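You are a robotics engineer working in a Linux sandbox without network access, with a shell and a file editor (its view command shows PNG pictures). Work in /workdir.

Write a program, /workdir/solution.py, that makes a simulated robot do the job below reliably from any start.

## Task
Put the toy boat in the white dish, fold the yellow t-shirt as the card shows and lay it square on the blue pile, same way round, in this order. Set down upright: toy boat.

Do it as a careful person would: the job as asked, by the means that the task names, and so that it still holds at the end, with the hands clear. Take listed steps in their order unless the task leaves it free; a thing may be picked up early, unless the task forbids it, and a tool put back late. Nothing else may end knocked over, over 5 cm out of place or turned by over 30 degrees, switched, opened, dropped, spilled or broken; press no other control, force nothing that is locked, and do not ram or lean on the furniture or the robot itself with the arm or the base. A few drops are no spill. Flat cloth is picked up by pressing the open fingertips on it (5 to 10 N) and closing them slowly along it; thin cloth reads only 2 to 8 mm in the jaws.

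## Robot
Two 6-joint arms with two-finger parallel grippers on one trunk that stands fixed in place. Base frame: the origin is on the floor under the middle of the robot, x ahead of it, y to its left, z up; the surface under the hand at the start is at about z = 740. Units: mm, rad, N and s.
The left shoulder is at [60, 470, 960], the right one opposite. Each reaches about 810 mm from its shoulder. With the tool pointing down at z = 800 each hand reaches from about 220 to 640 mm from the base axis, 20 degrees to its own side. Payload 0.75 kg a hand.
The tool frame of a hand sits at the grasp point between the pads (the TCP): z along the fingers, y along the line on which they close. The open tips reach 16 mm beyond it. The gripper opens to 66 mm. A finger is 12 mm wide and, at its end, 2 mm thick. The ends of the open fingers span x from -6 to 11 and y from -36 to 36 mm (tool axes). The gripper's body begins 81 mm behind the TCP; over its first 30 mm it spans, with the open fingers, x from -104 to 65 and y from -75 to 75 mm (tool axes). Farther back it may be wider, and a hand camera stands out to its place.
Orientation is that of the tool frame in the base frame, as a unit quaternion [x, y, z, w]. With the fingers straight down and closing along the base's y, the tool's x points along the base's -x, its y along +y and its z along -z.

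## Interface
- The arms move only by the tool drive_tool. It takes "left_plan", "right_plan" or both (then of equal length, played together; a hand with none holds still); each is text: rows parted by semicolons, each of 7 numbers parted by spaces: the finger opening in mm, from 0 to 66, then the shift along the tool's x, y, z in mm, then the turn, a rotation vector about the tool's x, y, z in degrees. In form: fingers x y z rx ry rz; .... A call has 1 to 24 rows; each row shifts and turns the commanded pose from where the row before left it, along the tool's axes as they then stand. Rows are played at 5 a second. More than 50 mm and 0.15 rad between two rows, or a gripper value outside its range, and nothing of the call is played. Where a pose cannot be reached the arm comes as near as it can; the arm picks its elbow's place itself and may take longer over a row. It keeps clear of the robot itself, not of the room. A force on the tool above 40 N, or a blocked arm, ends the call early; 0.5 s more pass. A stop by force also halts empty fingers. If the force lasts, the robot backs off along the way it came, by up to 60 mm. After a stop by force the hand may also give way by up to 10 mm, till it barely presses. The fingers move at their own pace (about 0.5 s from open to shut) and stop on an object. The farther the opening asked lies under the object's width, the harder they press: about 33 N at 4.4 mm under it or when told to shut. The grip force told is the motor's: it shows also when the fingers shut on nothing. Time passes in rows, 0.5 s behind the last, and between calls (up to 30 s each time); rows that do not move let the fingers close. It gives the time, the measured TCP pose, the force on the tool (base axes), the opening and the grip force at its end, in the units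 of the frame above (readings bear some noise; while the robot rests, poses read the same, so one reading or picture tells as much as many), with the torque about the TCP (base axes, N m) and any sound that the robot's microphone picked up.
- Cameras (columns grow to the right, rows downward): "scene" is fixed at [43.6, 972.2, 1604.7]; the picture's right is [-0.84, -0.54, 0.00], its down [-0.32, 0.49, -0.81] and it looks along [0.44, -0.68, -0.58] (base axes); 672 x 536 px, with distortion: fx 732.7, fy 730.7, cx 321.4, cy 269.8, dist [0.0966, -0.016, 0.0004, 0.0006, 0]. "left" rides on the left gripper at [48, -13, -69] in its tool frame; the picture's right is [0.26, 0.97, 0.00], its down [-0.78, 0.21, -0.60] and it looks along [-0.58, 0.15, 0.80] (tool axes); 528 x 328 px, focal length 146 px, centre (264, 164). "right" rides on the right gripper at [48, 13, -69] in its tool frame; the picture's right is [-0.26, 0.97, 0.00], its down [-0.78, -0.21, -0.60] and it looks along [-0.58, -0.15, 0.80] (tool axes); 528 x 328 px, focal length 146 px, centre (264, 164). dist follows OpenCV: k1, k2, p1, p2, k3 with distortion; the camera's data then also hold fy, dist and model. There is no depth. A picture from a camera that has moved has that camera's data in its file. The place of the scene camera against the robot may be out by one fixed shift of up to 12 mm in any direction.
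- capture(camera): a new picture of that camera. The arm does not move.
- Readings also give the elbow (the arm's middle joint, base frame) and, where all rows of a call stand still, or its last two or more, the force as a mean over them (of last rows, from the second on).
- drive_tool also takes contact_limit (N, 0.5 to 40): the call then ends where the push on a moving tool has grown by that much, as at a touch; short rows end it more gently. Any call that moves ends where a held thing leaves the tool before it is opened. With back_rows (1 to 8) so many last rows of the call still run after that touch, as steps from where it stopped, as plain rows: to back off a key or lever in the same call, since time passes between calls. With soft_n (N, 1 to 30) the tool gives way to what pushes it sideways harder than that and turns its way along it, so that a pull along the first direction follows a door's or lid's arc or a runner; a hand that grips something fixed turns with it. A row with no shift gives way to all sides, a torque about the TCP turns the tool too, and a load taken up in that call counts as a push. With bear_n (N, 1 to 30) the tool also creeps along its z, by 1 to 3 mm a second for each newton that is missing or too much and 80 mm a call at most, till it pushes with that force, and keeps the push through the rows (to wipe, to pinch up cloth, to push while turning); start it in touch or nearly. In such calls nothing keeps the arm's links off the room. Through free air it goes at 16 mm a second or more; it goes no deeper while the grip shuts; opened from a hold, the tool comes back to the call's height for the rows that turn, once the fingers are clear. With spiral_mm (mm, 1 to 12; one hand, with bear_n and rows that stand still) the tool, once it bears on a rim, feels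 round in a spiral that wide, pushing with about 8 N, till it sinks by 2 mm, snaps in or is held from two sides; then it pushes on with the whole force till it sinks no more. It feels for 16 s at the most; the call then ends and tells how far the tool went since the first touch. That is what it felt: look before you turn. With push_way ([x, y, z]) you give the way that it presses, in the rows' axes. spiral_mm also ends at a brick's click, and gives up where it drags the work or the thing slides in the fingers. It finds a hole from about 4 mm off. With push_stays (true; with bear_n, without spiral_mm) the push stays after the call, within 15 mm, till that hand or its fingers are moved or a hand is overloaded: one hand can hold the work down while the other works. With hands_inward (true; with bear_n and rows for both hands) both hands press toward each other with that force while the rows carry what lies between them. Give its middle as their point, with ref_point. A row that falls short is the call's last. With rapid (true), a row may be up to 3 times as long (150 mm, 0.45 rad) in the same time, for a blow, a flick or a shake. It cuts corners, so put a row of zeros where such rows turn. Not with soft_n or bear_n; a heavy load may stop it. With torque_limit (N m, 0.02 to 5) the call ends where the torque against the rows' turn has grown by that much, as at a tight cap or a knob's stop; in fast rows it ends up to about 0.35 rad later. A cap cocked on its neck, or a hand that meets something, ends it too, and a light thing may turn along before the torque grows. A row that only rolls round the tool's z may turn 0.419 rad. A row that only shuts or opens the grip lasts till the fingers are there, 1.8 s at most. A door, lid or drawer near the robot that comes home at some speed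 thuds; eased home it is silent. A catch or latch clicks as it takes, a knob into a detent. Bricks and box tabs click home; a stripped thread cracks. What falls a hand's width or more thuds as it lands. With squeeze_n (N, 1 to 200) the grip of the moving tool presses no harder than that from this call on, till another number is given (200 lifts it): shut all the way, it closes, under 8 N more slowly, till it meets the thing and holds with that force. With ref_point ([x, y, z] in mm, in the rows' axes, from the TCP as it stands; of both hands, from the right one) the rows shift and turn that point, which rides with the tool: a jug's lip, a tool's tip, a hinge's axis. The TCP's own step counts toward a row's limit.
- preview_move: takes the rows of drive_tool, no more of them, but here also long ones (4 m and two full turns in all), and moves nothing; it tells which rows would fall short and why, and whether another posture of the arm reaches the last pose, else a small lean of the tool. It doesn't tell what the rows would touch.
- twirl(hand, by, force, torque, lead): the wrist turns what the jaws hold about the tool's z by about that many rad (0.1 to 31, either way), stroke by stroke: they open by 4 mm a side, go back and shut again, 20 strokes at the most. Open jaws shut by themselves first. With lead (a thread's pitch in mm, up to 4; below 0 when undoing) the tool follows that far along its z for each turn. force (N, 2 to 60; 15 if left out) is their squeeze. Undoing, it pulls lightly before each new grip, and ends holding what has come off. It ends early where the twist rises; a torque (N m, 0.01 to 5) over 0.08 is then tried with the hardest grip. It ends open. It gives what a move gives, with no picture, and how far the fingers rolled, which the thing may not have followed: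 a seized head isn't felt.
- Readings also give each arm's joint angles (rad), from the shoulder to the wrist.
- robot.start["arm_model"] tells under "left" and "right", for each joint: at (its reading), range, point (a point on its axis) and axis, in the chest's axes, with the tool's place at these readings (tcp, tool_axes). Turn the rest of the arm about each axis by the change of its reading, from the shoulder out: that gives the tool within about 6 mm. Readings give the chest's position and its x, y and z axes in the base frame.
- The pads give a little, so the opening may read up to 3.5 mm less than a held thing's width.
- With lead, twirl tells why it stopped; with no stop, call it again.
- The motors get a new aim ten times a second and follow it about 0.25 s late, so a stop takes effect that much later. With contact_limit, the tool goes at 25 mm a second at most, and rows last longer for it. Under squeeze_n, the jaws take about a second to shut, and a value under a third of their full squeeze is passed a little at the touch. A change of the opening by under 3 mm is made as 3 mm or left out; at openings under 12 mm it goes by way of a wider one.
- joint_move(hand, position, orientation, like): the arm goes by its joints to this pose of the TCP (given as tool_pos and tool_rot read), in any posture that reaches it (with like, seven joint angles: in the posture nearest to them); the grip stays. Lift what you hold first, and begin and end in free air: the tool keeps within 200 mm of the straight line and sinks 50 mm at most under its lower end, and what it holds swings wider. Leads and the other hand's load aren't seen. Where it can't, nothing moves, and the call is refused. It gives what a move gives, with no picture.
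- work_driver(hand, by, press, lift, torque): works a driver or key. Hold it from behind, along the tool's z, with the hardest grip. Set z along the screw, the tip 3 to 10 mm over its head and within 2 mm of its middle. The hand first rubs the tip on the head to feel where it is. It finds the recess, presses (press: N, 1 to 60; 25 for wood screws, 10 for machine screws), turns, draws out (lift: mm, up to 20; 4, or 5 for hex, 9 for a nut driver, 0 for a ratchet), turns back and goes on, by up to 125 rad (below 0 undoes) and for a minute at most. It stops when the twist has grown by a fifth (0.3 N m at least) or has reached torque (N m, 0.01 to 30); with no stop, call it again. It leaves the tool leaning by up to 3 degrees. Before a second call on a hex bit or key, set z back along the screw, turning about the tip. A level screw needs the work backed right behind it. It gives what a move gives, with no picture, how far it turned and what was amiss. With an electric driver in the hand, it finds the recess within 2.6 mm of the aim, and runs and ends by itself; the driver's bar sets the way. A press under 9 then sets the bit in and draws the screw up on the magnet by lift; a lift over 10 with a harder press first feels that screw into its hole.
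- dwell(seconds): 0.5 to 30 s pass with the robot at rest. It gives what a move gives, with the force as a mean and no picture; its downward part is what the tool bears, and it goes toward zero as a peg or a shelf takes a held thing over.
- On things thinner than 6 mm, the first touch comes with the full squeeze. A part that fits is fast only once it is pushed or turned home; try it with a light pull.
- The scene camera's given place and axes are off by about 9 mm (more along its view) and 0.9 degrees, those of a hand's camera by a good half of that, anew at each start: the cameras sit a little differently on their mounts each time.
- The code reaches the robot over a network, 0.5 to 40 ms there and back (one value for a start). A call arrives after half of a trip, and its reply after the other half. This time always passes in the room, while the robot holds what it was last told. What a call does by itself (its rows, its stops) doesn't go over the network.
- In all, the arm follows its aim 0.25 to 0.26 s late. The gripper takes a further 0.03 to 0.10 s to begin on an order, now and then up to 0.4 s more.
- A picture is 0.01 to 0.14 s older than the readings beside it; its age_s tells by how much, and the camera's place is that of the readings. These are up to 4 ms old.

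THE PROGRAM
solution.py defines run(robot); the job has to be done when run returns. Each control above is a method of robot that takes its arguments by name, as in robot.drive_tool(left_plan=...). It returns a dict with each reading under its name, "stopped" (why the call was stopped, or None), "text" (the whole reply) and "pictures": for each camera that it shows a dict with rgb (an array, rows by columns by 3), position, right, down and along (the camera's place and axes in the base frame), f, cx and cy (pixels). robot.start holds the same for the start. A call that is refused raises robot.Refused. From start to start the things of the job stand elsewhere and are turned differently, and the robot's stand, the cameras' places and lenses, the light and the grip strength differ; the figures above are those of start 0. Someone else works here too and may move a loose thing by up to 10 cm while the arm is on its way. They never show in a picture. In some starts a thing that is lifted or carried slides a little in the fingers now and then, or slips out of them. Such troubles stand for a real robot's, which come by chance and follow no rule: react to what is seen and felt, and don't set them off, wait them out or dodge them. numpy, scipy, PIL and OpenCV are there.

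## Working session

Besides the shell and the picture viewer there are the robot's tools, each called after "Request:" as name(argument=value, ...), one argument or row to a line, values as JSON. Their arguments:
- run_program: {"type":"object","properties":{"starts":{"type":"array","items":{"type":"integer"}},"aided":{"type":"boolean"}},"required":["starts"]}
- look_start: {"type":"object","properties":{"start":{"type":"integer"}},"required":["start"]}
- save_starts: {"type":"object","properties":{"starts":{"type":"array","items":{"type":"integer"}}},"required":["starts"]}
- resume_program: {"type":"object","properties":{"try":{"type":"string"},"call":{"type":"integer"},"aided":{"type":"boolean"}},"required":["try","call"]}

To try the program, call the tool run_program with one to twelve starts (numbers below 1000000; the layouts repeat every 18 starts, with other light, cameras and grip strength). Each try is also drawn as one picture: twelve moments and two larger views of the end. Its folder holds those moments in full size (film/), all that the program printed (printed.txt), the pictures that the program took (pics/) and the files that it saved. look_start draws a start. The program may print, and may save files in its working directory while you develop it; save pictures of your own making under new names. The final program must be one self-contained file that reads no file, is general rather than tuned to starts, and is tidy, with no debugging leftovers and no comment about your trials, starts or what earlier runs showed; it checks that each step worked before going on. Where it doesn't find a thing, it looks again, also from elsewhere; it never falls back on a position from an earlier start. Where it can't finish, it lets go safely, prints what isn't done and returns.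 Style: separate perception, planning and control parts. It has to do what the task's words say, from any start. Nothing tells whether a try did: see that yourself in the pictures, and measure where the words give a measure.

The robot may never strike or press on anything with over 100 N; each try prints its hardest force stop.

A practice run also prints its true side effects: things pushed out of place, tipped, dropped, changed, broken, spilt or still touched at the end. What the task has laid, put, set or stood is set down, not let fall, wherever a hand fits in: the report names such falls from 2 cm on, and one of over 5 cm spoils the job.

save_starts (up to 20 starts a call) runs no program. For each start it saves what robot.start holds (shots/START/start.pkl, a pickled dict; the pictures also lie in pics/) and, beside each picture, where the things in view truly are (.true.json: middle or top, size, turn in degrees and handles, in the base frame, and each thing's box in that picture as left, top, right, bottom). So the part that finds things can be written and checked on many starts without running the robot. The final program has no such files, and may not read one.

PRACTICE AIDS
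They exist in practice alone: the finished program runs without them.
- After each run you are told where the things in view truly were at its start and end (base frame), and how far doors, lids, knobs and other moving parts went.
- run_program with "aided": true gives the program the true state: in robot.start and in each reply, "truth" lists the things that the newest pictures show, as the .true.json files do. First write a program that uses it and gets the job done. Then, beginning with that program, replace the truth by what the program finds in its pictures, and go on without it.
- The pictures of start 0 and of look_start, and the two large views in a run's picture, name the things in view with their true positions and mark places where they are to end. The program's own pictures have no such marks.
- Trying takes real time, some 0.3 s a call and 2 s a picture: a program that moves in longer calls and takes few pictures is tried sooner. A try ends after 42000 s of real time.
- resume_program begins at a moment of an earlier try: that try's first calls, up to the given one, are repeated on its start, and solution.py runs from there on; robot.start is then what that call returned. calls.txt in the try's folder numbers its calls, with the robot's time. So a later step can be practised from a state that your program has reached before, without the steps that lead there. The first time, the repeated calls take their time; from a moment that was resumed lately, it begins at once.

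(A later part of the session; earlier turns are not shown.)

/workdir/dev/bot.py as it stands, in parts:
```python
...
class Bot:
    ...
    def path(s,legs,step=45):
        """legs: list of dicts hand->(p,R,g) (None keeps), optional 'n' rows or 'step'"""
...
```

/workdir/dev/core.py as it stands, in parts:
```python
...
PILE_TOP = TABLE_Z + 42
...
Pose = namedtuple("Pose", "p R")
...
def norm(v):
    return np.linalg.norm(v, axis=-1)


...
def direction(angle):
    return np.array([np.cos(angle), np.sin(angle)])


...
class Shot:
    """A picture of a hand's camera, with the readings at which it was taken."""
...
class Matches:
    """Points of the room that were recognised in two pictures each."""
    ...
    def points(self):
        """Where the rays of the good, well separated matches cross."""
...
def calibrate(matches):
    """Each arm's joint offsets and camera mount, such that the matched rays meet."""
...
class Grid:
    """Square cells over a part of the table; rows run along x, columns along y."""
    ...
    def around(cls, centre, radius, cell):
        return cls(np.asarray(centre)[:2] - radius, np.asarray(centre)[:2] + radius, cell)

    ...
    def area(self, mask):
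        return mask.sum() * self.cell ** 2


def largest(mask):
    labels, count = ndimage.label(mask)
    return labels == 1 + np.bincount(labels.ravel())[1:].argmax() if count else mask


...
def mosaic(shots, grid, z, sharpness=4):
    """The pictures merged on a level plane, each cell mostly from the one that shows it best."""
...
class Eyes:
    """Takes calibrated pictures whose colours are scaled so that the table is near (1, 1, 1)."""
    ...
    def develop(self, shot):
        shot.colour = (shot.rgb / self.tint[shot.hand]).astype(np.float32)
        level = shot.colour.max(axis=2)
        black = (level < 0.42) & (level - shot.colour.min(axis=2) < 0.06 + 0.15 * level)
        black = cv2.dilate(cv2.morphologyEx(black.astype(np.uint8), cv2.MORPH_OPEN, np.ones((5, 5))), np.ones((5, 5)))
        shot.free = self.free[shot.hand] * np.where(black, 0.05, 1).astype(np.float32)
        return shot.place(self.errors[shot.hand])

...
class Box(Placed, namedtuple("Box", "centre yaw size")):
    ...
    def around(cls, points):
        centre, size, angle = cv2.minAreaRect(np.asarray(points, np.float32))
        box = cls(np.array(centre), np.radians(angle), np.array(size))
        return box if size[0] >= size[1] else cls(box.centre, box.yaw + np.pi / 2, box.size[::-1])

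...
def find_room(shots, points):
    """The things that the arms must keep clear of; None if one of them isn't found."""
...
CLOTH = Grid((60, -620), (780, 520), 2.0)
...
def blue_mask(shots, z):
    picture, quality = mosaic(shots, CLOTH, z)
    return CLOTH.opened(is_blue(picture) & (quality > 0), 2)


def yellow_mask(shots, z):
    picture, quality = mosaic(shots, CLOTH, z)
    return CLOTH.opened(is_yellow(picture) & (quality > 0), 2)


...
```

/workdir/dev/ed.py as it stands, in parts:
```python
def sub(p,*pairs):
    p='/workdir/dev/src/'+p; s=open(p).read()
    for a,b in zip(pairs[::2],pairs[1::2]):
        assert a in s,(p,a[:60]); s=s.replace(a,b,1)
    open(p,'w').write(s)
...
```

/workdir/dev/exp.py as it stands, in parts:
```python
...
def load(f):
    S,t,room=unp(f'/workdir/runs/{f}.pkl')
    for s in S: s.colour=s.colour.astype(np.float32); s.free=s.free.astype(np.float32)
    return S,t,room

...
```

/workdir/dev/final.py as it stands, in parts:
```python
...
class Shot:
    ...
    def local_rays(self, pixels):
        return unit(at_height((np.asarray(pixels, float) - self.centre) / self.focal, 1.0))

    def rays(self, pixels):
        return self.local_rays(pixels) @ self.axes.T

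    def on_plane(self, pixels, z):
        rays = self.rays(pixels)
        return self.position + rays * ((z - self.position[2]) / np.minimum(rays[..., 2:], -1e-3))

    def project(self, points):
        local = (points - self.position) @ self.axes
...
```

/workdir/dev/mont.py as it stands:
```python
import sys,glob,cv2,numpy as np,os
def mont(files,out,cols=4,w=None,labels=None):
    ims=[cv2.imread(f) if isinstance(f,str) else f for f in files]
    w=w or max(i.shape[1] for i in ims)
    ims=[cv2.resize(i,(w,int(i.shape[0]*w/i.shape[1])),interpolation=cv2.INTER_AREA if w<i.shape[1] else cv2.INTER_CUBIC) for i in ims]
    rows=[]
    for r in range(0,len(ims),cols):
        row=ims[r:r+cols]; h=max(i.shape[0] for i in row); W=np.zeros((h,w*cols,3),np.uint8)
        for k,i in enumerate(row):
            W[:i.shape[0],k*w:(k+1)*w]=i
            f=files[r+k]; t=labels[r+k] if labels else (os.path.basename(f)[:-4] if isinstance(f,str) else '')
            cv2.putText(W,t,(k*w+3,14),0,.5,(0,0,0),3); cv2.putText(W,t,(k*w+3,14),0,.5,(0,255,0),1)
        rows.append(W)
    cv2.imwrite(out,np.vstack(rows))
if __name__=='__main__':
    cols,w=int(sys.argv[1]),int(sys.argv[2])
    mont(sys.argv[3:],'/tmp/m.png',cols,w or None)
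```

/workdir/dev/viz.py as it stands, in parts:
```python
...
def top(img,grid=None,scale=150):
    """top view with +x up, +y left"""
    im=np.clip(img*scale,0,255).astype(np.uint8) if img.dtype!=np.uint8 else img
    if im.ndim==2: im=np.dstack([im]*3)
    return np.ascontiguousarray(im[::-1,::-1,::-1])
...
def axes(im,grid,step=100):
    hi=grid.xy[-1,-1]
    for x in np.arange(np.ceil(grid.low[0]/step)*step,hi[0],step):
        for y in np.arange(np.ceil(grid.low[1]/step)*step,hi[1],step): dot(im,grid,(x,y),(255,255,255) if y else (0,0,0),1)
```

```bash
cd /workdir/dev; grep -n "\.rays(" final.py; cat > /tmp/e1.py <<'EOF'
from ed import *
sub('p30_calib.py','''    def rays(self, pixels):
        return self.local_rays(pixels) @ self.axes.T

    def on_plane(self, pixels, z):
        rays = self.rays(pixels)
        return self.position + rays * ((z - self.position[2]) / np.minimum(rays[..., 2:], -1e-3))

''','')
EOF
PYTHONPATH=. python3 /tmp/e1.py; python3 build.py; python3 lint.py; cp -r src src_037; cp final.py ../solution.py
```

```text
445:        rays = self.rays(pixels)
undefined top u
longest 135 over120 35 over130 5
```

Request:
run_program(
  starts=[144,145,146,147,148,149,150,151,152,153,154,155],
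)

```text
start 144: the program ran to its end; ended at 332 s after 268 calls; force stops 0; side effects: none; picture: runs/037_start144/film.png
truly, at the start (base frame, mm): toy boat middle [544.0, -12.0, 757.0], turned -153.0 degrees; white dish top [562.0, 216.0, 745.0], turned -91.0 degrees; yellow t-shirt middle [347.0, -12.0, 768.0], its own corners (two of the hem, then the upper outer ends) [[291.0, 22.0, 742.0], [296.0, -70.0, 742.0], [319.0, -104.0, 741.0], [326.0, 79.0, 741.0]], the middle of its top edge [439.0, -57.0, 742.0], 21% lying open; folded blue t-shirt middle [356.0, 272.0, 771.0], turned -77.0 degrees; folded blue t-shirt middle [358.0, 270.0, 750.0], turned -80.0 degrees; white dish middle [562.0, 216.0, 751.0], turned -91.0 degrees
truly, at the end (base frame, mm): toy boat middle [567.0, 212.0, 762.0], turned 150.0 degrees; white dish top [562.0, 216.0, 745.0], turned -91.0 degrees; yellow t-shirt middle [334.0, 257.0, 793.0], its own corners (two of the hem, then the upper outer ends) [[404.0, 329.0, 796.0], [413.0, 223.0, 787.0], [346.0, 243.0, 787.0], [396.0, 270.0, 787.0]], the middle of its top edge [447.0, 309.0, 784.0], 31% lying open; folded blue t-shirt middle [355.0, 269.0, 771.0], turned -75.0 degrees; folded blue t-shirt middle [358.0, 272.0, 750.0], turned -76.0 degrees; white dish middle [562.0, 216.0, 751.0], turned -91.0 degrees
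Done.

start 145: the program ran to its end; ended at 378 s after 290 calls; force stops 0; side effects: none; picture: runs/037_start145/film.png
truly, at the start (base frame, mm): toy boat middle [510.0, -177.0, 757.0], turned 29.0 degrees; white dish top [571.0, 226.0, 745.0], turned -113.0 degrees; yellow t-shirt middle [418.0, -13.0, 768.0], its own corners (two of the hem, then the upper outer ends) [[352.0, -5.0, 742.0], [395.0, -87.0, 742.0], [429.0, -109.0, 741.0], [361.0, 61.0, 741.0]], the middle of its top edge [519.0, -17.0, 742.0], 20% lying open; folded blue t-shirt middle [344.0, 288.0, 771.0], turned -94.0 degrees; folded blue t-shirt middle [342.0, 276.0, 750.0], turned -96.0 degrees
truly, at the end (base frame, mm): toy boat middle [570.0, 226.0, 762.0], turned -26.0 degrees; white dish top [572.0, 226.0, 745.0], turned -113.0 degrees; yellow t-shirt middle [327.0, 288.0, 793.0], its own corners (two of the hem, then the upper outer ends) [[426.0, 321.0, 789.0], [396.0, 226.0, 785.0], [363.0, 261.0, 790.0], [393.0, 322.0, 793.0]], the middle of its top edge [447.0, 287.0, 783.0], 28% lying open; folded blue t-shirt middle [342.0, 290.0, 771.0], turned -92.0 degrees; folded blue t-shirt middle [343.0, 287.0, 750.0], turned -93.0 degrees; white dish middle [572.0, 226.0, 751.0], turned -113.0 degrees
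Done.

start 146: the program ran to its end; ended at 412 s after 310 calls; force stops 0; side effects: none; picture: runs/037_start146/film.png
truly, at the start (base frame, mm): toy boat middle [470.0, -258.0, 757.0], turned 90.0 degrees; white dish top [627.0, 130.0, 745.0], turned -109.0 degrees; yellow t-shirt middle [367.0, -85.0, 768.0], its own corners (two of the hem, then the upper outer ends) [[309.0, -55.0, 742.0], [319.0, -146.0, 742.0], [343.0, -179.0, 741.0], [341.0, 5.0, 741.0]], the middle of its top edge [461.0, -126.0, 742.0], 20% lying open; folded blue t-shirt middle [360.0, 198.0, 771.0], turned -80.0 degrees; folded blue t-shirt middle [362.0, 196.0, 750.0], turned -82.0 degrees; white dish middle [627.0, 130.0, 751.0], turned -109.0 degrees
truly, at the end (base frame, mm): toy boat middle [630.0, 129.0, 762.0], turned -31.0 degrees; white dish top [627.0, 130.0, 745.0], turned -109.0 degrees; yellow t-shirt middle [334.0, 197.0, 792.0], its own corners (two of the hem, then the upper outer ends) [[397.0, 271.0, 787.0], [400.0, 169.0, 785.0], [368.0, 168.0, 793.0], [388.0, 226.0, 793.0]], the middle of its top edge [440.0, 238.0, 763.0], 31% lying open; folded blue t-shirt middle [330.0, 193.0, 771.0], turned -64.0 degrees; folded blue t-shirt middle [348.0, 201.0, 750.0], turned -72.0 degrees
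Done.

start 147: the program ran to its end; ended at 395 s after 302 calls; force stops 0; side effects: none; picture: runs/037_start147/film.png
truly, at the start (base frame, mm): toy boat middle [537.0, -186.0, 757.0], turned 161.0 degrees; white dish top [529.0, 99.0, 745.0], turned -86.0 degrees; yellow t-shirt middle [341.0, -30.0, 768.0], its own corners (two of the hem, then the upper outer ends) [[278.0, -13.0, 742.0], [308.0, -100.0, 742.0], [338.0, -127.0, 741.0], [296.0, 52.0, 741.0]], the middle of its top edge [441.0, -49.0, 742.0], 20% lying open; folded blue t-shirt middle [320.0, 261.0, 771.0], turned -92.0 degrees; folded blue t-shirt middle [318.0, 251.0, 750.0], turned -94.0 degrees; white dish middle [529.0, 99.0, 751.0], turned -86.0 degrees
truly, at the end (base frame, mm): toy boat middle [539.0, 129.0, 762.0], turned 146.0 degrees; white dish top [539.0, 130.0, 745.0], turned -83.0 degrees; yellow t-shirt middle [305.0, 251.0, 794.0], its own corners (two of the hem, then the upper outer ends) [[408.0, 293.0, 794.0], [363.0, 236.0, 789.0], [330.0, 186.0, 796.0], [392.0, 232.0, 790.0]], the middle of its top edge [428.0, 245.0, 783.0], 28% lying open; folded blue t-shirt middle [320.0, 261.0, 771.0], turned -92.0 degrees; folded blue t-shirt middle [318.0, 251.0, 750.0], turned -94.0 degrees; white dish middle [539.0, 130.0, 751.0], turned -83.0 degrees
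Trying again: the fingers missed the boat
Done.

start 148: the program ran to its end; ended at 2091 s after 1574 calls; force stops 0; side effects: none; picture: runs/037_start148/film.png
truly, at the start (base frame, mm): toy boat middle [478.0, -294.0, 757.0], turned 48.0 degrees; white dish top [644.0, -90.0, 745.0], turned -106.0 degrees; yellow t-shirt middle [288.0, -103.0, 768.0], its own corners (two of the hem, then the upper outer ends) [[265.0, -41.0, 742.0], [211.0, -115.0, 742.0], [207.0, -156.0, 741.0], [329.0, -19.0, 741.0]], the middle of its top edge [329.0, -196.0, 742.0], 21% lying open; folded blue t-shirt middle [547.0, 131.0, 771.0], turned -133.0 degrees; folded blue t-shirt middle [540.0, 125.0, 750.0], turned -136.0 degrees; folding card middle [712.0, -322.0, 872.0], turned -131.0 degrees; white dish middle [644.0, -90.0, 751.0], turned -106.0 degrees
truly, at the end (base frame, mm): toy boat middle [682.0, -95.0, 762.0], turned 25.0 degrees; white dish top [677.0, -100.0, 745.0], turned -110.0 degrees; yellow t-shirt middle [523.0, 155.0, 796.0], its own corners (two of the hem, then the upper outer ends) [[649.0, 74.0, 792.0], [556.0, 80.0, 789.0], [552.0, 132.0, 793.0], [598.0, 184.0, 795.0]], the middle of its top edge [574.0, 91.0, 790.0], 25% lying open; folded blue t-shirt middle [559.0, 156.0, 771.0], turned -133.0 degrees; folded blue t-shirt middle [553.0, 138.0, 750.0], turned -134.0 degrees; folding card middle [712.0, -322.0, 872.0], turned -131.0 degrees
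Folding the shirt again: its collar doesn't show in the middle
Folding the shirt again: its collar doesn't show in the middle
Folding the shirt again: its collar doesn't show in the middle
Trying again: a move would make the hands meet
Not done: the t-shirt does not lie neatly on the pile (its collar doesn't show in the middle).

start 149: the program ran to its end; ended at 399 s after 299 calls; force stops 0; side effects: none; picture: runs/037_start149/film.png
truly, at the start (base frame, mm): toy boat middle [421.0, -201.0, 757.0], turned -129.0 degrees; white dish top [651.0, 177.0, 745.0], turned -124.0 degrees; yellow t-shirt middle [362.0, -39.0, 768.0], its own corners (two of the hem, then the upper outer ends) [[301.0, -14.0, 742.0], [320.0, -104.0, 742.0], [347.0, -134.0, 741.0], [327.0, 48.0, 741.0]], the middle of its top edge [459.0, -70.0, 742.0], 20% lying open; folded blue t-shirt middle [342.0, 315.0, 771.0], turned -92.0 degrees; folded blue t-shirt middle [341.0, 305.0, 750.0], turned -94.0 degrees; white dish middle [651.0, 177.0, 751.0], turned -124.0 degrees
truly, at the end (base frame, mm): toy boat middle [653.0, 177.0, 762.0], turned 154.0 degrees; white dish top [650.0, 177.0, 745.0], turned -124.0 degrees; yellow t-shirt middle [325.0, 311.0, 793.0], its own corners (two of the hem, then the upper outer ends) [[413.0, 354.0, 788.0], [374.0, 240.0, 784.0], [355.0, 267.0, 791.0], [383.0, 334.0, 785.0]], the middle of its top edge [453.0, 320.0, 783.0], 30% lying open; folded blue t-shirt middle [342.0, 316.0, 771.0], turned -89.0 degrees; folded blue t-shirt middle [344.0, 315.0, 750.0], turned -90.0 degrees
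Done.

start 150: the program ran to its end; ended at 367 s after 274 calls; force stops 0; side effects: none; picture: runs/037_start150/film.png
truly, at the start (base frame, mm): toy boat middle [507.0, -210.0, 757.0], turned 146.0 degrees; white dish top [580.0, 152.0, 745.0], turned -73.0 degrees; yellow t-shirt middle [397.0, -60.0, 768.0], its own corners (two of the hem, then the upper outer ends) [[341.0, -26.0, 742.0], [346.0, -118.0, 742.0], [369.0, -152.0, 741.0], [376.0, 31.0, 741.0]], the middle of its top edge [489.0, -105.0, 742.0], 20% lying open; folded blue t-shirt middle [350.0, 206.0, 771.0], turned -94.0 degrees; folded blue t-shirt middle [348.0, 194.0, 750.0], turned -96.0 degrees; white dish middle [580.0, 152.0, 751.0], turned -73.0 degrees
truly, at the end (base frame, mm): toy boat middle [585.0, 151.0, 762.0], turned -31.0 degrees; white dish top [580.0, 152.0, 745.0], turned -73.0 degrees; yellow t-shirt middle [333.0, 203.0, 793.0], its own corners (two of the hem, then the upper outer ends) [[437.0, 246.0, 790.0], [414.0, 154.0, 786.0], [352.0, 198.0, 796.0], [376.0, 257.0, 798.0]], the middle of its top edge [449.0, 201.0, 783.0], 29% lying open; folded blue t-shirt middle [350.0, 206.0, 771.0], turned -94.0 degrees; folded blue t-shirt middle [348.0, 194.0, 750.0], turned -96.0 degrees; white dish middle [580.0, 152.0, 751.0], turned -73.0 degrees
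Done.

start 151: the program ran to its end; ended at 765 s after 563 calls; force stops 0; side effects: none; picture: runs/037_start151/film.png
truly, at the start (base frame, mm): toy boat middle [415.0, -81.0, 757.0], turned -151.0 degrees; white dish top [664.0, 261.0, 745.0], turned -88.0 degrees; yellow t-shirt middle [339.0, 81.0, 768.0], its own corners (two of the hem, then the upper outer ends) [[286.0, 119.0, 742.0], [284.0, 27.0, 742.0], [303.0, -9.0, 741.0], [325.0, 173.0, 741.0]], the middle of its top edge [426.0, 29.0, 742.0], 21% lying open; folded blue t-shirt middle [396.0, 371.0, 771.0], turned -107.0 degrees; folded blue t-shirt middle [391.0, 363.0, 750.0], turned -110.0 degrees; white dish middle [664.0, 261.0, 751.0], turned -88.0 degrees
truly, at the end (base frame, mm): toy boat middle [665.0, 262.0, 762.0], turned 161.0 degrees; white dish top [664.0, 261.0, 745.0], turned -88.0 degrees; yellow t-shirt middle [369.0, 375.0, 793.0], its own corners (two of the hem, then the upper outer ends) [[459.0, 395.0, 789.0], [428.0, 287.0, 783.0], [388.0, 386.0, 790.0], [396.0, 422.0, 799.0]], the middle of its top edge [483.0, 352.0, 783.0], 29% lying open; folded blue t-shirt middle [393.0, 367.0, 771.0], turned -106.0 degrees; folded blue t-shirt middle [397.0, 365.0, 750.0], turned -106.0 degrees; white dish middle [664.0, 261.0, 751.0], turned -88.0 degrees
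Trying again: the fingers missed the boat
Folding the shirt again: it doesn't lie square on the pile
Done.

start 152: the program ran to its end; ended at 450 s after 321 calls; force stops 0; side effects: none; picture: runs/037_start152/film.png
truly, at the start (base frame, mm): toy boat middle [555.0, -153.0, 757.0], turned 97.0 degrees; white dish top [600.0, 291.0, 745.0], turned -94.0 degrees; yellow t-shirt middle [388.0, 104.0, 768.0], its own corners (two of the hem, then the upper outer ends) [[323.0, 110.0, 742.0], [368.0, 30.0, 742.0], [402.0, 9.0, 741.0], [330.0, 177.0, 741.0]], the middle of its top edge [490.0, 103.0, 742.0], 20% lying open; folded blue t-shirt middle [395.0, 403.0, 771.0], turned -99.0 degrees; folded blue t-shirt middle [392.0, 390.0, 750.0], turned -102.0 degrees; white dish middle [600.0, 291.0, 751.0], turned -94.0 degrees
truly, at the end (base frame, mm): toy boat middle [604.0, 288.0, 762.0], turned -19.0 degrees; white dish top [602.0, 303.0, 745.0], turned -94.0 degrees; yellow t-shirt middle [374.0, 407.0, 792.0], its own corners (two of the hem, then the upper outer ends) [[478.0, 449.0, 790.0], [463.0, 335.0, 788.0], [387.0, 405.0, 787.0], [428.0, 419.0, 790.0]], the middle of its top edge [490.0, 395.0, 783.0], 30% lying open; folded blue t-shirt middle [393.0, 404.0, 771.0], turned -98.0 degrees; folded blue t-shirt middle [393.0, 397.0, 750.0], turned -98.0 degrees; white dish middle [602.0, 303.0, 751.0], turned -94.0 degrees
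Done.

start 153: the program ran to its end; ended at 735 s after 549 calls; force stops 0; side effects: none; picture: runs/037_start153/film.png
truly, at the start (base frame, mm): toy boat middle [483.0, -72.0, 757.0], turned -88.0 degrees; white dish top [596.0, 211.0, 745.0], turned -121.0 degrees; yellow t-shirt middle [426.0, 55.0, 768.0], its own corners (two of the hem, then the upper outer ends) [[362.0, 68.0, 742.0], [397.0, -17.0, 742.0], [429.0, -41.0, 741.0], [375.0, 134.0, 741.0]], the middle of its top edge [527.0, 43.0, 742.0], 20% lying open; folded blue t-shirt middle [354.0, 308.0, 771.0], turned -90.0 degrees; folded blue t-shirt middle [353.0, 298.0, 750.0], turned -93.0 degrees; white dish middle [596.0, 211.0, 751.0], turned -121.0 degrees
truly, at the end (base frame, mm): toy boat middle [598.0, 210.0, 762.0], turned -26.0 degrees; white dish top [596.0, 211.0, 745.0], turned -121.0 degrees; yellow t-shirt middle [348.0, 304.0, 793.0], its own corners (two of the hem, then the upper outer ends) [[450.0, 340.0, 786.0], [420.0, 230.0, 783.0], [356.0, 277.0, 787.0], [411.0, 351.0, 801.0]], the middle of its top edge [462.0, 288.0, 783.0], 28% lying open; folded blue t-shirt middle [351.0, 308.0, 771.0], turned -89.0 degrees; folded blue t-shirt middle [356.0, 311.0, 750.0], turned -89.0 degrees; white dish middle [596.0, 211.0, 751.0], turned -121.0 degrees
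Looking at the shirt again: something is in the fingers' way
Folding the shirt again: its edges are not on the pile's
Done.

start 154: the program ran to its end; ended at 691 s after 534 calls; force stops 0; side effects: none; picture: runs/037_start154/film.png
truly, at the start (base frame, mm): toy boat middle [411.0, -225.0, 757.0], turned -130.0 degrees; white dish top [568.0, 261.0, 745.0], turned -85.0 degrees; yellow t-shirt middle [402.0, 19.0, 768.0], its own corners (two of the hem, then the upper outer ends) [[340.0, 39.0, 742.0], [366.0, -49.0, 742.0], [395.0, -77.0, 741.0], [361.0, 103.0, 741.0]], the middle of its top edge [501.0, -4.0, 742.0], 20% lying open; folded blue t-shirt middle [360.0, 293.0, 771.0], turned -85.0 degrees; folded blue t-shirt middle [362.0, 287.0, 750.0], turned -88.0 degrees; white dish middle [568.0, 261.0, 751.0], turned -85.0 degrees
truly, at the end (base frame, mm): toy boat middle [568.0, 259.0, 762.0], turned -23.0 degrees; white dish top [568.0, 261.0, 745.0], turned -85.0 degrees; yellow t-shirt middle [352.0, 287.0, 794.0], its own corners (two of the hem, then the upper outer ends) [[437.0, 351.0, 787.0], [422.0, 232.0, 787.0], [394.0, 302.0, 792.0], [389.0, 355.0, 794.0]], the middle of its top edge [463.0, 305.0, 783.0], 28% lying open; folded blue t-shirt middle [368.0, 289.0, 771.0], turned -82.0 degrees; folded blue t-shirt middle [371.0, 296.0, 750.0], turned -83.0 degrees; white dish middle [568.0, 261.0, 751.0], turned -85.0 degrees
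Folding the shirt again: the cloth slipped or the move was cut short
Done.

start 155: the program ran to its end; ended at 1076 s after 813 calls; force stops 0; side effects: none; picture: runs/037_start155/film.png
truly, at the start (base frame, mm): toy boat middle [503.0, -167.0, 757.0], turned 130.0 degrees; white dish top [570.0, 132.0, 745.0], turned -58.0 degrees; yellow t-shirt middle [413.0, 27.0, 768.0], its own corners (two of the hem, then the upper outer ends) [[348.0, 20.0, 742.0], [407.0, -50.0, 742.0], [445.0, -64.0, 741.0], [342.0, 87.0, 741.0]], the middle of its top edge [513.0, 45.0, 742.0], 20% lying open; folded blue t-shirt middle [347.0, 306.0, 771.0], turned -90.0 degrees; folded blue t-shirt middle [346.0, 297.0, 750.0], turned -93.0 degrees; white dish middle [570.0, 132.0, 751.0], turned -58.0 degrees
truly, at the end (base frame, mm): toy boat middle [603.0, 146.0, 762.0], turned 149.0 degrees; white dish top [599.0, 146.0, 745.0], turned -56.0 degrees; yellow t-shirt middle [327.0, 305.0, 794.0], its own corners (two of the hem, then the upper outer ends) [[436.0, 354.0, 783.0], [412.0, 283.0, 784.0], [376.0, 267.0, 802.0], [363.0, 346.0, 790.0]], the middle of its top edge [447.0, 317.0, 783.0], 27% lying open; folded blue t-shirt middle [344.0, 308.0, 771.0], turned -88.0 degrees; folded blue t-shirt middle [348.0, 309.0, 750.0], turned -89.0 degrees; white dish middle [599.0, 146.0, 751.0], turned -56.0 degrees
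Trying again: the fingers missed the boat
Folding the shirt again: its edges are not on the pile's
Trying again: something is in the fingers' way
Done.
```

```bash
cd /workdir; ls runs/037_start144; ls runs/037_start144/film; ls runs/037_start144/pics | tail -12; head -5 runs/037_start144/calls.txt; cat dev/mm.py
```

```text
calls.txt
film
film.png
pics
printed.txt
solution.py
00_0s.png
01_20s.png
02_47s.png
03_64s.png
04_84s.png
05_108s.png
06_130s.png
07_167s.png
08_198s.png
09_235s.png
10_293s.png
11_332s.png
287_left.json
287_left.png
289_left.json
289_left.png
296_left.json
296_left.png
298_left.json
298_left.png
301_left.json
301_left.png
303_left.json
303_left.png
1 1.3 s joint_move
2 2.2 s joint_move
3 3.1 s drive_tool
4 3.1 s capture
5 3.2 s capture
import sys,cv2,glob,os
sys.path.insert(0,'/workdir/dev')
from mont import mont
cols,w,x0=int(sys.argv[1]),int(sys.argv[2]),int(sys.argv[3]); fs=[];ims=[]
for a in sys.argv[4:]:
    for f in sorted(glob.glob('/workdir/runs/'+a),key=lambda f:(os.path.dirname(f),os.path.getmtime(f))):
        im=cv2.imread(f); n=os.path.basename(f)
        im=im[:,x0:] if n.startswith('m_') else im[100:480,250:672] if n.startswith('v_') else im
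        ims.append(im); fs.append(f.split('runs/')[1].replace('start','s').replace('.png',''))
mont(ims,'/tmp/m.png',cols,w,fs)
```

View /workdir/runs/037_start148/film.png

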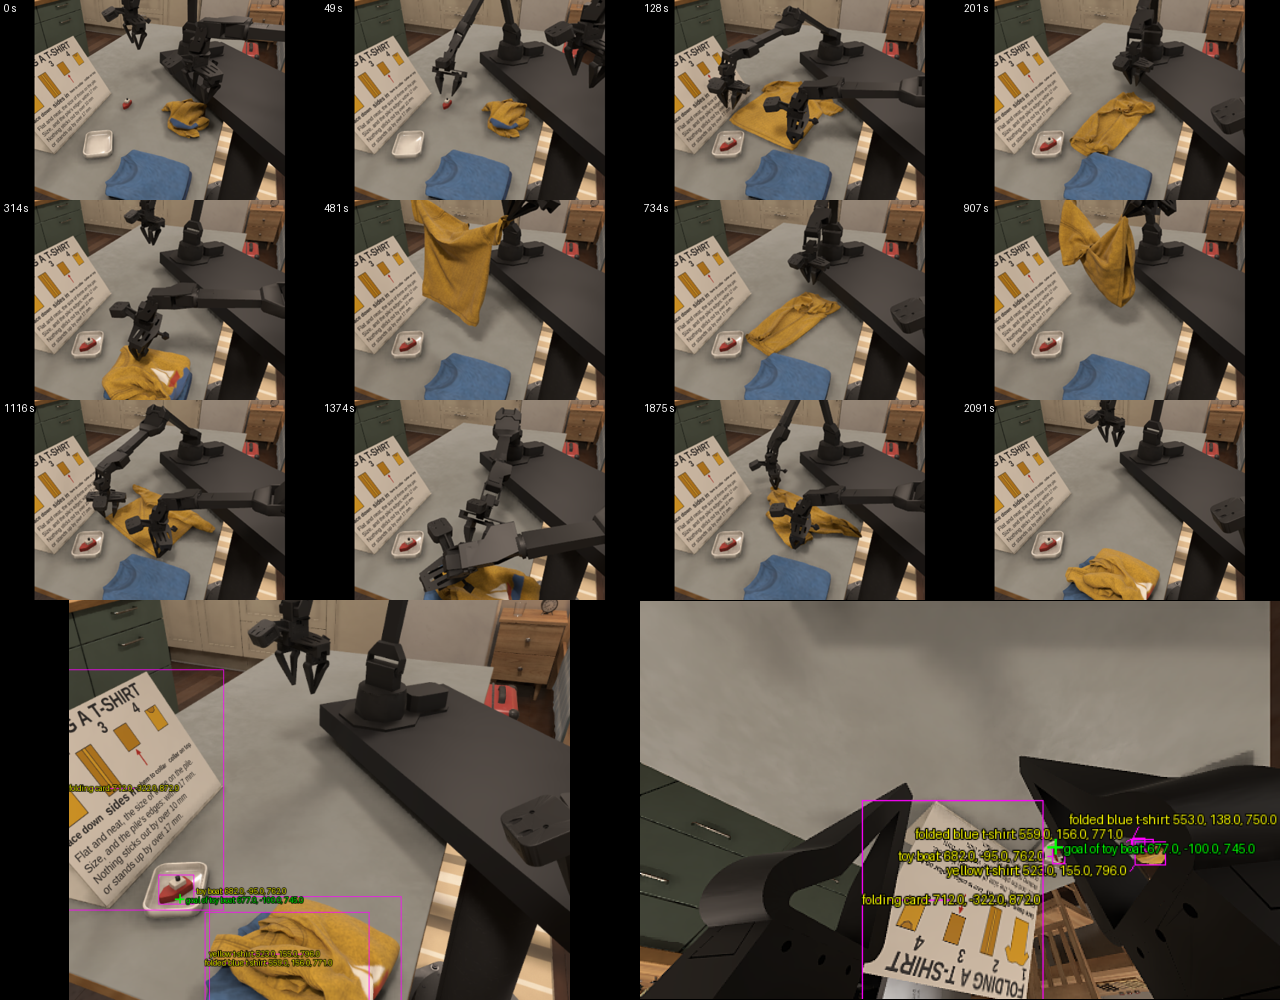

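```bash
cd /workdir/dev; cat mont.py; cat > fin.py <<'EOF'
# montage of the program's last looks at the pile (final runs): fin.py RUNNO [all]
import sys,glob,os,json,cv2,numpy as np
from mont import mont
def pics(d):
    out=[]
    for f in sorted(glob.glob(d+'/pics/*.json'),key=lambda f:int(os.path.basename(f).split('_')[0])):
        out.append((f[:-5]+'.png',json.load(open(f))))
    return out
if __name__=='__main__':
    d=sorted(glob.glob('/workdir/runs/%s_start*'%sys.argv[1]))[0]
    for f,j in pics(d)[-10:]: print(f,j)
EOF
python3 fin.py 037 | cut -c1-420; cat ../runs/037_start144/printed.txt
```

```text
import sys,glob,cv2,numpy as np,os
def mont(files,out,cols=4,w=None,labels=None):
    ims=[cv2.imread(f) if isinstance(f,str) else f for f in files]
    w=w or max(i.shape[1] for i in ims)
    ims=[cv2.resize(i,(w,int(i.shape[0]*w/i.shape[1])),interpolation=cv2.INTER_AREA if w<i.shape[1] else cv2.INTER_CUBIC) for i in ims]
    rows=[]
    for r in range(0,len(ims),cols):
        row=ims[r:r+cols]; h=max(i.shape[0] for i in row); W=np.zeros((h,w*cols,3),np.uint8)
        for k,i in enumerate(row):
            W[:i.shape[0],k*w:(k+1)*w]=i
            f=files[r+k]; t=labels[r+k] if labels else (os.path.basename(f)[:-4] if isinstance(f,str) else '')
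            cv2.putText(W,t,(k*w+3,14),0,.5,(0,0,0),3); cv2.putText(W,t,(k*w+3,14),0,.5,(0,255,0),1)
        rows.append(W)
    cv2.imwrite(out,np.vstack(rows))
if __name__=='__main__':
    cols,w=int(sys.argv[1]),int(sys.argv[2])
    mont(sys.argv[3:],'/tmp/m.png',cols,w or None)
/workdir/runs/037_start144/pics/227_left.png {'position': [276.7, 234.1, 1162.6], 'right': [-0.5114, 0.8593, -0.0074], 'down': [0.6822, 0.4112, 0.6045], 'along': [0.5225, 0.3041, -0.7965], 'f': 146.4, 'cx': 264.0, 'cy': 164.0, 'age_s': 0.098}
/workdir/runs/037_start144/pics/229_left.png {'position': [367.3, 255.9, 1162.8], 'right': [-0.5189, 0.8549, -0.0048], 'down': [0.6794, 0.4157, 0.6047], 'along': [0.5189, 0.3105, -0.7964], 'f': 146.4, 'cx': 264.0, 'cy': 164.0, 'age_s': 0.091}
/workdir/runs/037_start144/pics/236_left.png {'position': [302.8, 130.0, 1163.1], 'right': [-0.4771, 0.8788, -0.0038], 'down': [0.6984, 0.3819, 0.6054], 'along': [0.5335, 0.2861, -0.796], 'f': 146.4, 'cx': 264.0, 'cy': 164.0, 'age_s': 0.073}
/workdir/runs/037_start144/pics/238_left.png {'position': [396.6, 149.6, 1163.2], 'right': [-0.4838, 0.8751, -0.0036], 'down': [0.6978, 0.3882, 0.6021], 'along': [0.5283, 0.2888, -0.7984], 'f': 146.4, 'cx': 264.0, 'cy': 164.0, 'age_s': 0.077}
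/workdir/runs/037_start144/pics/287_left.png {'position': [297.7, 138.0, 1159.8], 'right': [-0.457, 0.8895, -0.0008], 'down': [0.7103, 0.3656, 0.6015], 'along': [0.5353, 0.2743, -0.7989], 'f': 146.4, 'cx': 264.0, 'cy': 164.0, 'age_s': 0.077}
/workdir/runs/037_start144/pics/289_left.png {'position': [391.9, 157.5, 1162.6], 'right': [-0.4588, 0.8885, -0.0032], 'down': [0.7074, 0.3674, 0.6039], 'along': [0.5378, 0.2748, -0.797], 'f': 146.4, 'cx': 264.0, 'cy': 164.0, 'age_s': 0.104}
/workdir/runs/037_start144/pics/296_left.png {'position': [278.1, 231.4, 1168.2], 'right': [-0.4701, 0.8822, -0.0283], 'down': [0.6911, 0.3879, 0.6098], 'along': [0.5489, 0.2671, -0.7921], 'f': 146.4, 'cx': 264.0, 'cy': 164.0, 'age_s': 0.084}
/workdir/runs/037_start144/pics/298_left.png {'position': [369.8, 255.2, 1170.5], 'right': [-0.4826, 0.8755, -0.0274], 'down': [0.6841, 0.3963, 0.6123], 'along': [0.5468, 0.2768, -0.7901], 'f': 146.4, 'cx': 264.0, 'cy': 164.0, 'age_s': 0.077}
/workdir/runs/037_start144/pics/301_left.png {'position': [508.6, 218.4, 1038.9], 'right': [0.1945, 0.9804, -0.0307], 'down': [0.711, -0.1194, 0.6929], 'along': [0.6757, -0.1565, -0.7204], 'f': 146.4, 'cx': 264.0, 'cy': 164.0, 'age_s': 0.084}
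/workdir/runs/037_start144/pics/303_left.png {'position': [527.8, 209.0, 971.5], 'right': [0.2, 0.9793, -0.0319], 'down': [0.7074, -0.1218, 0.6963], 'along': [0.6779, -0.1618, -0.717], 'f': 146.4, 'cx': 264.0, 'cy': 164.0, 'age_s': 0.079}
Done.
```

```bash
cd /workdir/dev; cat viz.py | head -40; cat > fin.py <<'EOF'
# offline views of final runs
import sys,glob,os,json,cv2,numpy as np,pickle,re
sys.path.insert(0,'/workdir/dev')
from core import *
from viz import top,axes,dot
from mont import mont
MOUNT={'left':(np.array([48,-13,-69.]),[[0.26,0.97,0],[-0.78,0.21,-0.6],[-0.58,0.15,0.8]]),'right':(np.array([48,13,-69.]),[[-0.26,0.97,0],[-0.78,-0.21,-0.6],[-0.58,-0.15,0.8]])}
def files(d): return sorted(glob.glob('/workdir/runs/'+d+'/pics/*_[lr]*.json'),key=lambda f:int(os.path.basename(f).split('_')[0]))
def num(f): return int(os.path.basename(f).split('_')[0])
def shot(f):
    j=json.load(open(f)); h='left' if 'left' in f else 'right'; j={k:np.array(v) if isinstance(v,list) else v for k,v in j.items()}
    j['rgb']=cv2.imread(f[:-5]+'.png')[...,::-1].copy()
    A=Rotation.from_matrix(np.array([j[k] for k in('right','down','along')]).T).as_matrix(); M=Rotation.from_matrix(np.array(MOUNT[h][1]).T).as_matrix()
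    R=A@M.T; s=Shot(h,j,Pose(j['position']-R@MOUNT[h][0],R),66); s.n=num(f); return s
class Run:
    def __init__(s,d):
        s.d=d; s.F=[f for f in files(d) if num(f)>0]; c=f'/workdir/runs/{d}/off.pkl'
        if not os.path.exists(c):
            S=[shot(f) for f in s.F[:20]]; M=Matches(S); E,n=calibrate(M); ey=Eyes(None,S,E)
            pickle.dump((ey,find_room(S,M.points())),open(c,'wb'))
        s.eyes,s.room=pickle.load(open(c,'rb'))
        s.groups=[]
        for f in s.F[20:]:
            if s.groups and num(f)-num(s.groups[-1][-1])<=2: s.groups[-1].append(f)
            else: s.groups.append([f])
    def shots(s,g): return [s.eyes.develop(shot(f)) for f in g]
    def pile_pairs(s):
        out=[]; F=s.F[20:]; k=0
        while k<len(F)-1:
            a,b=F[k:k+2]
            if 'left' in a and 'left' in b and num(b)-num(a)<=2:
                ja,jb=json.load(open(a)),json.load(open(b))
                if ja['position'][2]>1125 and jb['position'][2]>1110 and abs(norm(np.subtract(ja['position'],jb['position']))-95)<45: out.append([a,b]); k+=1
            k+=1
        return out
    def pile_view(s,g,cell=.8,z=PILE_TOP+16):
        S=s.shots(g); m=blue_mask(S,PILE_TOP-6)|yellow_mask(S,z)&(norm(CLOTH.xy-(S[0].position+S[1].position)[:2]/2-25*direction(s.room.pile.yaw))<130); c=CLOTH.xy[largest(m)].mean(0)
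        G=Grid.around(c,165,cell); im=top(mosaic(S,G,z)[0],scale=170); return im
    def table_view(s,g):
        G=Grid((120,-520),(720,420),1.5); im=top(mosaic(s.shots(g),G,750)[0],scale=170); axes(im,G); return im
def runs(no): return [os.path.basename(d) for d in sorted(glob.glob('/workdir/runs/%s_start*'%no))]
if __name__=='__main__':
    mode=sys.argv[1]; ims=[];L=[]
    if mode=='end':
        for d in runs(sys.argv[2]):
            r=Run(d); ims.append(r.pile_view(r.pile_pairs()[-1])); L.append(d)
        mont(ims,'/tmp/m.png',4,None,L)
    if mode=='pile':
        for d in sys.argv[2:]:
            r=Run(d)
            for g in r.pile_pairs():
                if CLOTH.area(yellow_mask(r.shots(g),798)&(norm(CLOTH.xy-r.shots(g)[0].position[:2]-70*direction(r.room.pile.yaw))<70))>8000: ims.append(r.pile_view(g)); L.append(d[-3:]+' %d'%num(g[0]))
        mont(ims,'/tmp/m.png',5,330,L)
    if mode=='table':
        r=Run(sys.argv[2]); a,b=int(sys.argv[3]),int(sys.argv[4])
        for g in r.groups:
            if a<=num(g[0])<=b and any('right' in f for f in g) and len(g)>1: ims.append(r.table_view(g)[:,90:]); L.append('%d'%num(g[0]))
        mont(ims,'/tmp/m.png',4,420,L)
EOF
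time python3 fin.py end 037
```

```text
from core import *
def top(img,grid=None,scale=150):
    """top view with +x up, +y left"""
    im=np.clip(img*scale,0,255).astype(np.uint8) if img.dtype!=np.uint8 else img
    if im.ndim==2: im=np.dstack([im]*3)
    return np.ascontiguousarray(im[::-1,::-1,::-1])
def px(grid,p):
    i=(np.asarray(p,float)[...,:2]-grid.low)/grid.cell
    return np.round(np.stack([grid.shape[1]-1-i[...,1],grid.shape[0]-1-i[...,0]],-1)).astype(np.int32)
def poly(im,grid,pts,c=(0,255,0),closed=True): cv2.polylines(im,[px(grid,pts)],closed,c,1,cv2.LINE_AA)
def dot(im,grid,p,c=(0,0,255),r=2,t=None):
    q=tuple(int(v) for v in px(grid,p)); cv2.circle(im,q,r,c,-1)
    if t: cv2.putText(im,t,(q[0]+3,q[1]-3),0,.4,c,1)
def box(t): return np.array(t['centre'][:2])+turned(np.array([[1,1],[1,-1],[-1,-1],[-1,1]])*np.array(t['size'][:2])/2,np.radians(t['yaw']))
def axes(im,grid,step=100):
    hi=grid.xy[-1,-1]
    for x in np.arange(np.ceil(grid.low[0]/step)*step,hi[0],step):
        for y in np.arange(np.ceil(grid.low[1]/step)*step,hi[1],step): dot(im,grid,(x,y),(255,255,255) if y else (0,0,0),1)Traceback (most recent call last):
  File "/workdir/dev/fin.py", line 46, in <module>
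    r=Run(d); ims.append(r.pile_view(r.pile_pairs()[-1])); L.append(d)
                                     ~~~~~~~~~~~~~~^^^^
IndexError: list index out of range

real	0m24.482s
user	0m33.804s
sys	0m0.459s
```

View /tmp/m.png

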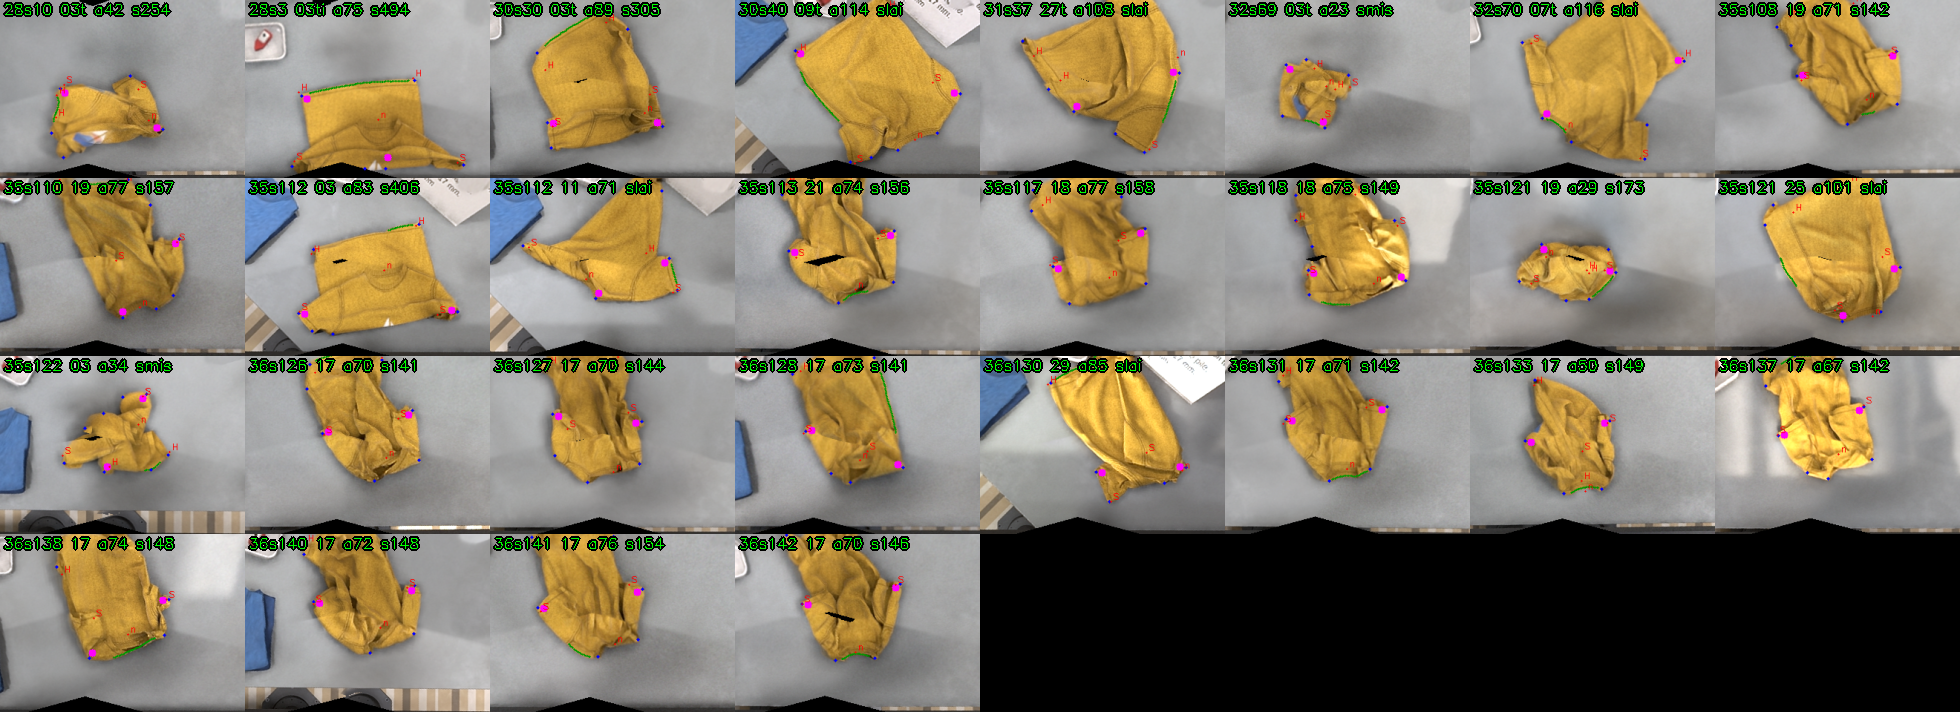

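```bash
cd /workdir/dev; python3 - <<'EOF'
from fin import *
for f in files('037_start148')[-8:]: print(f[-16:],json.load(open(f))['position'])
EOF
sed -i "s/ja\['position'\]\[2\]>1125 and jb\['position'\]\[2\]>1110/ja['position'][2]>1100 and jb['position'][2]>1060/; s/-95)<45/-95)<75/" fin.py; python3 fin.py end 037
```

```text
/1587_right.json [253.2, -193.2, 1130.1]
/1589_right.json [405.5, -129.7, 1115.2]
/1603_right.json [214.7, -211.7, 1135.1]
/1605_right.json [300.9, -161.7, 1134.5]
s/1607_left.json [436.1, 226.5, 1153.9]
s/1609_left.json [457.3, 198.3, 1133.8]
s/1643_left.json [433.3, 224.2, 1153.6]
s/1645_left.json [457.2, 199.8, 1134.2]
```

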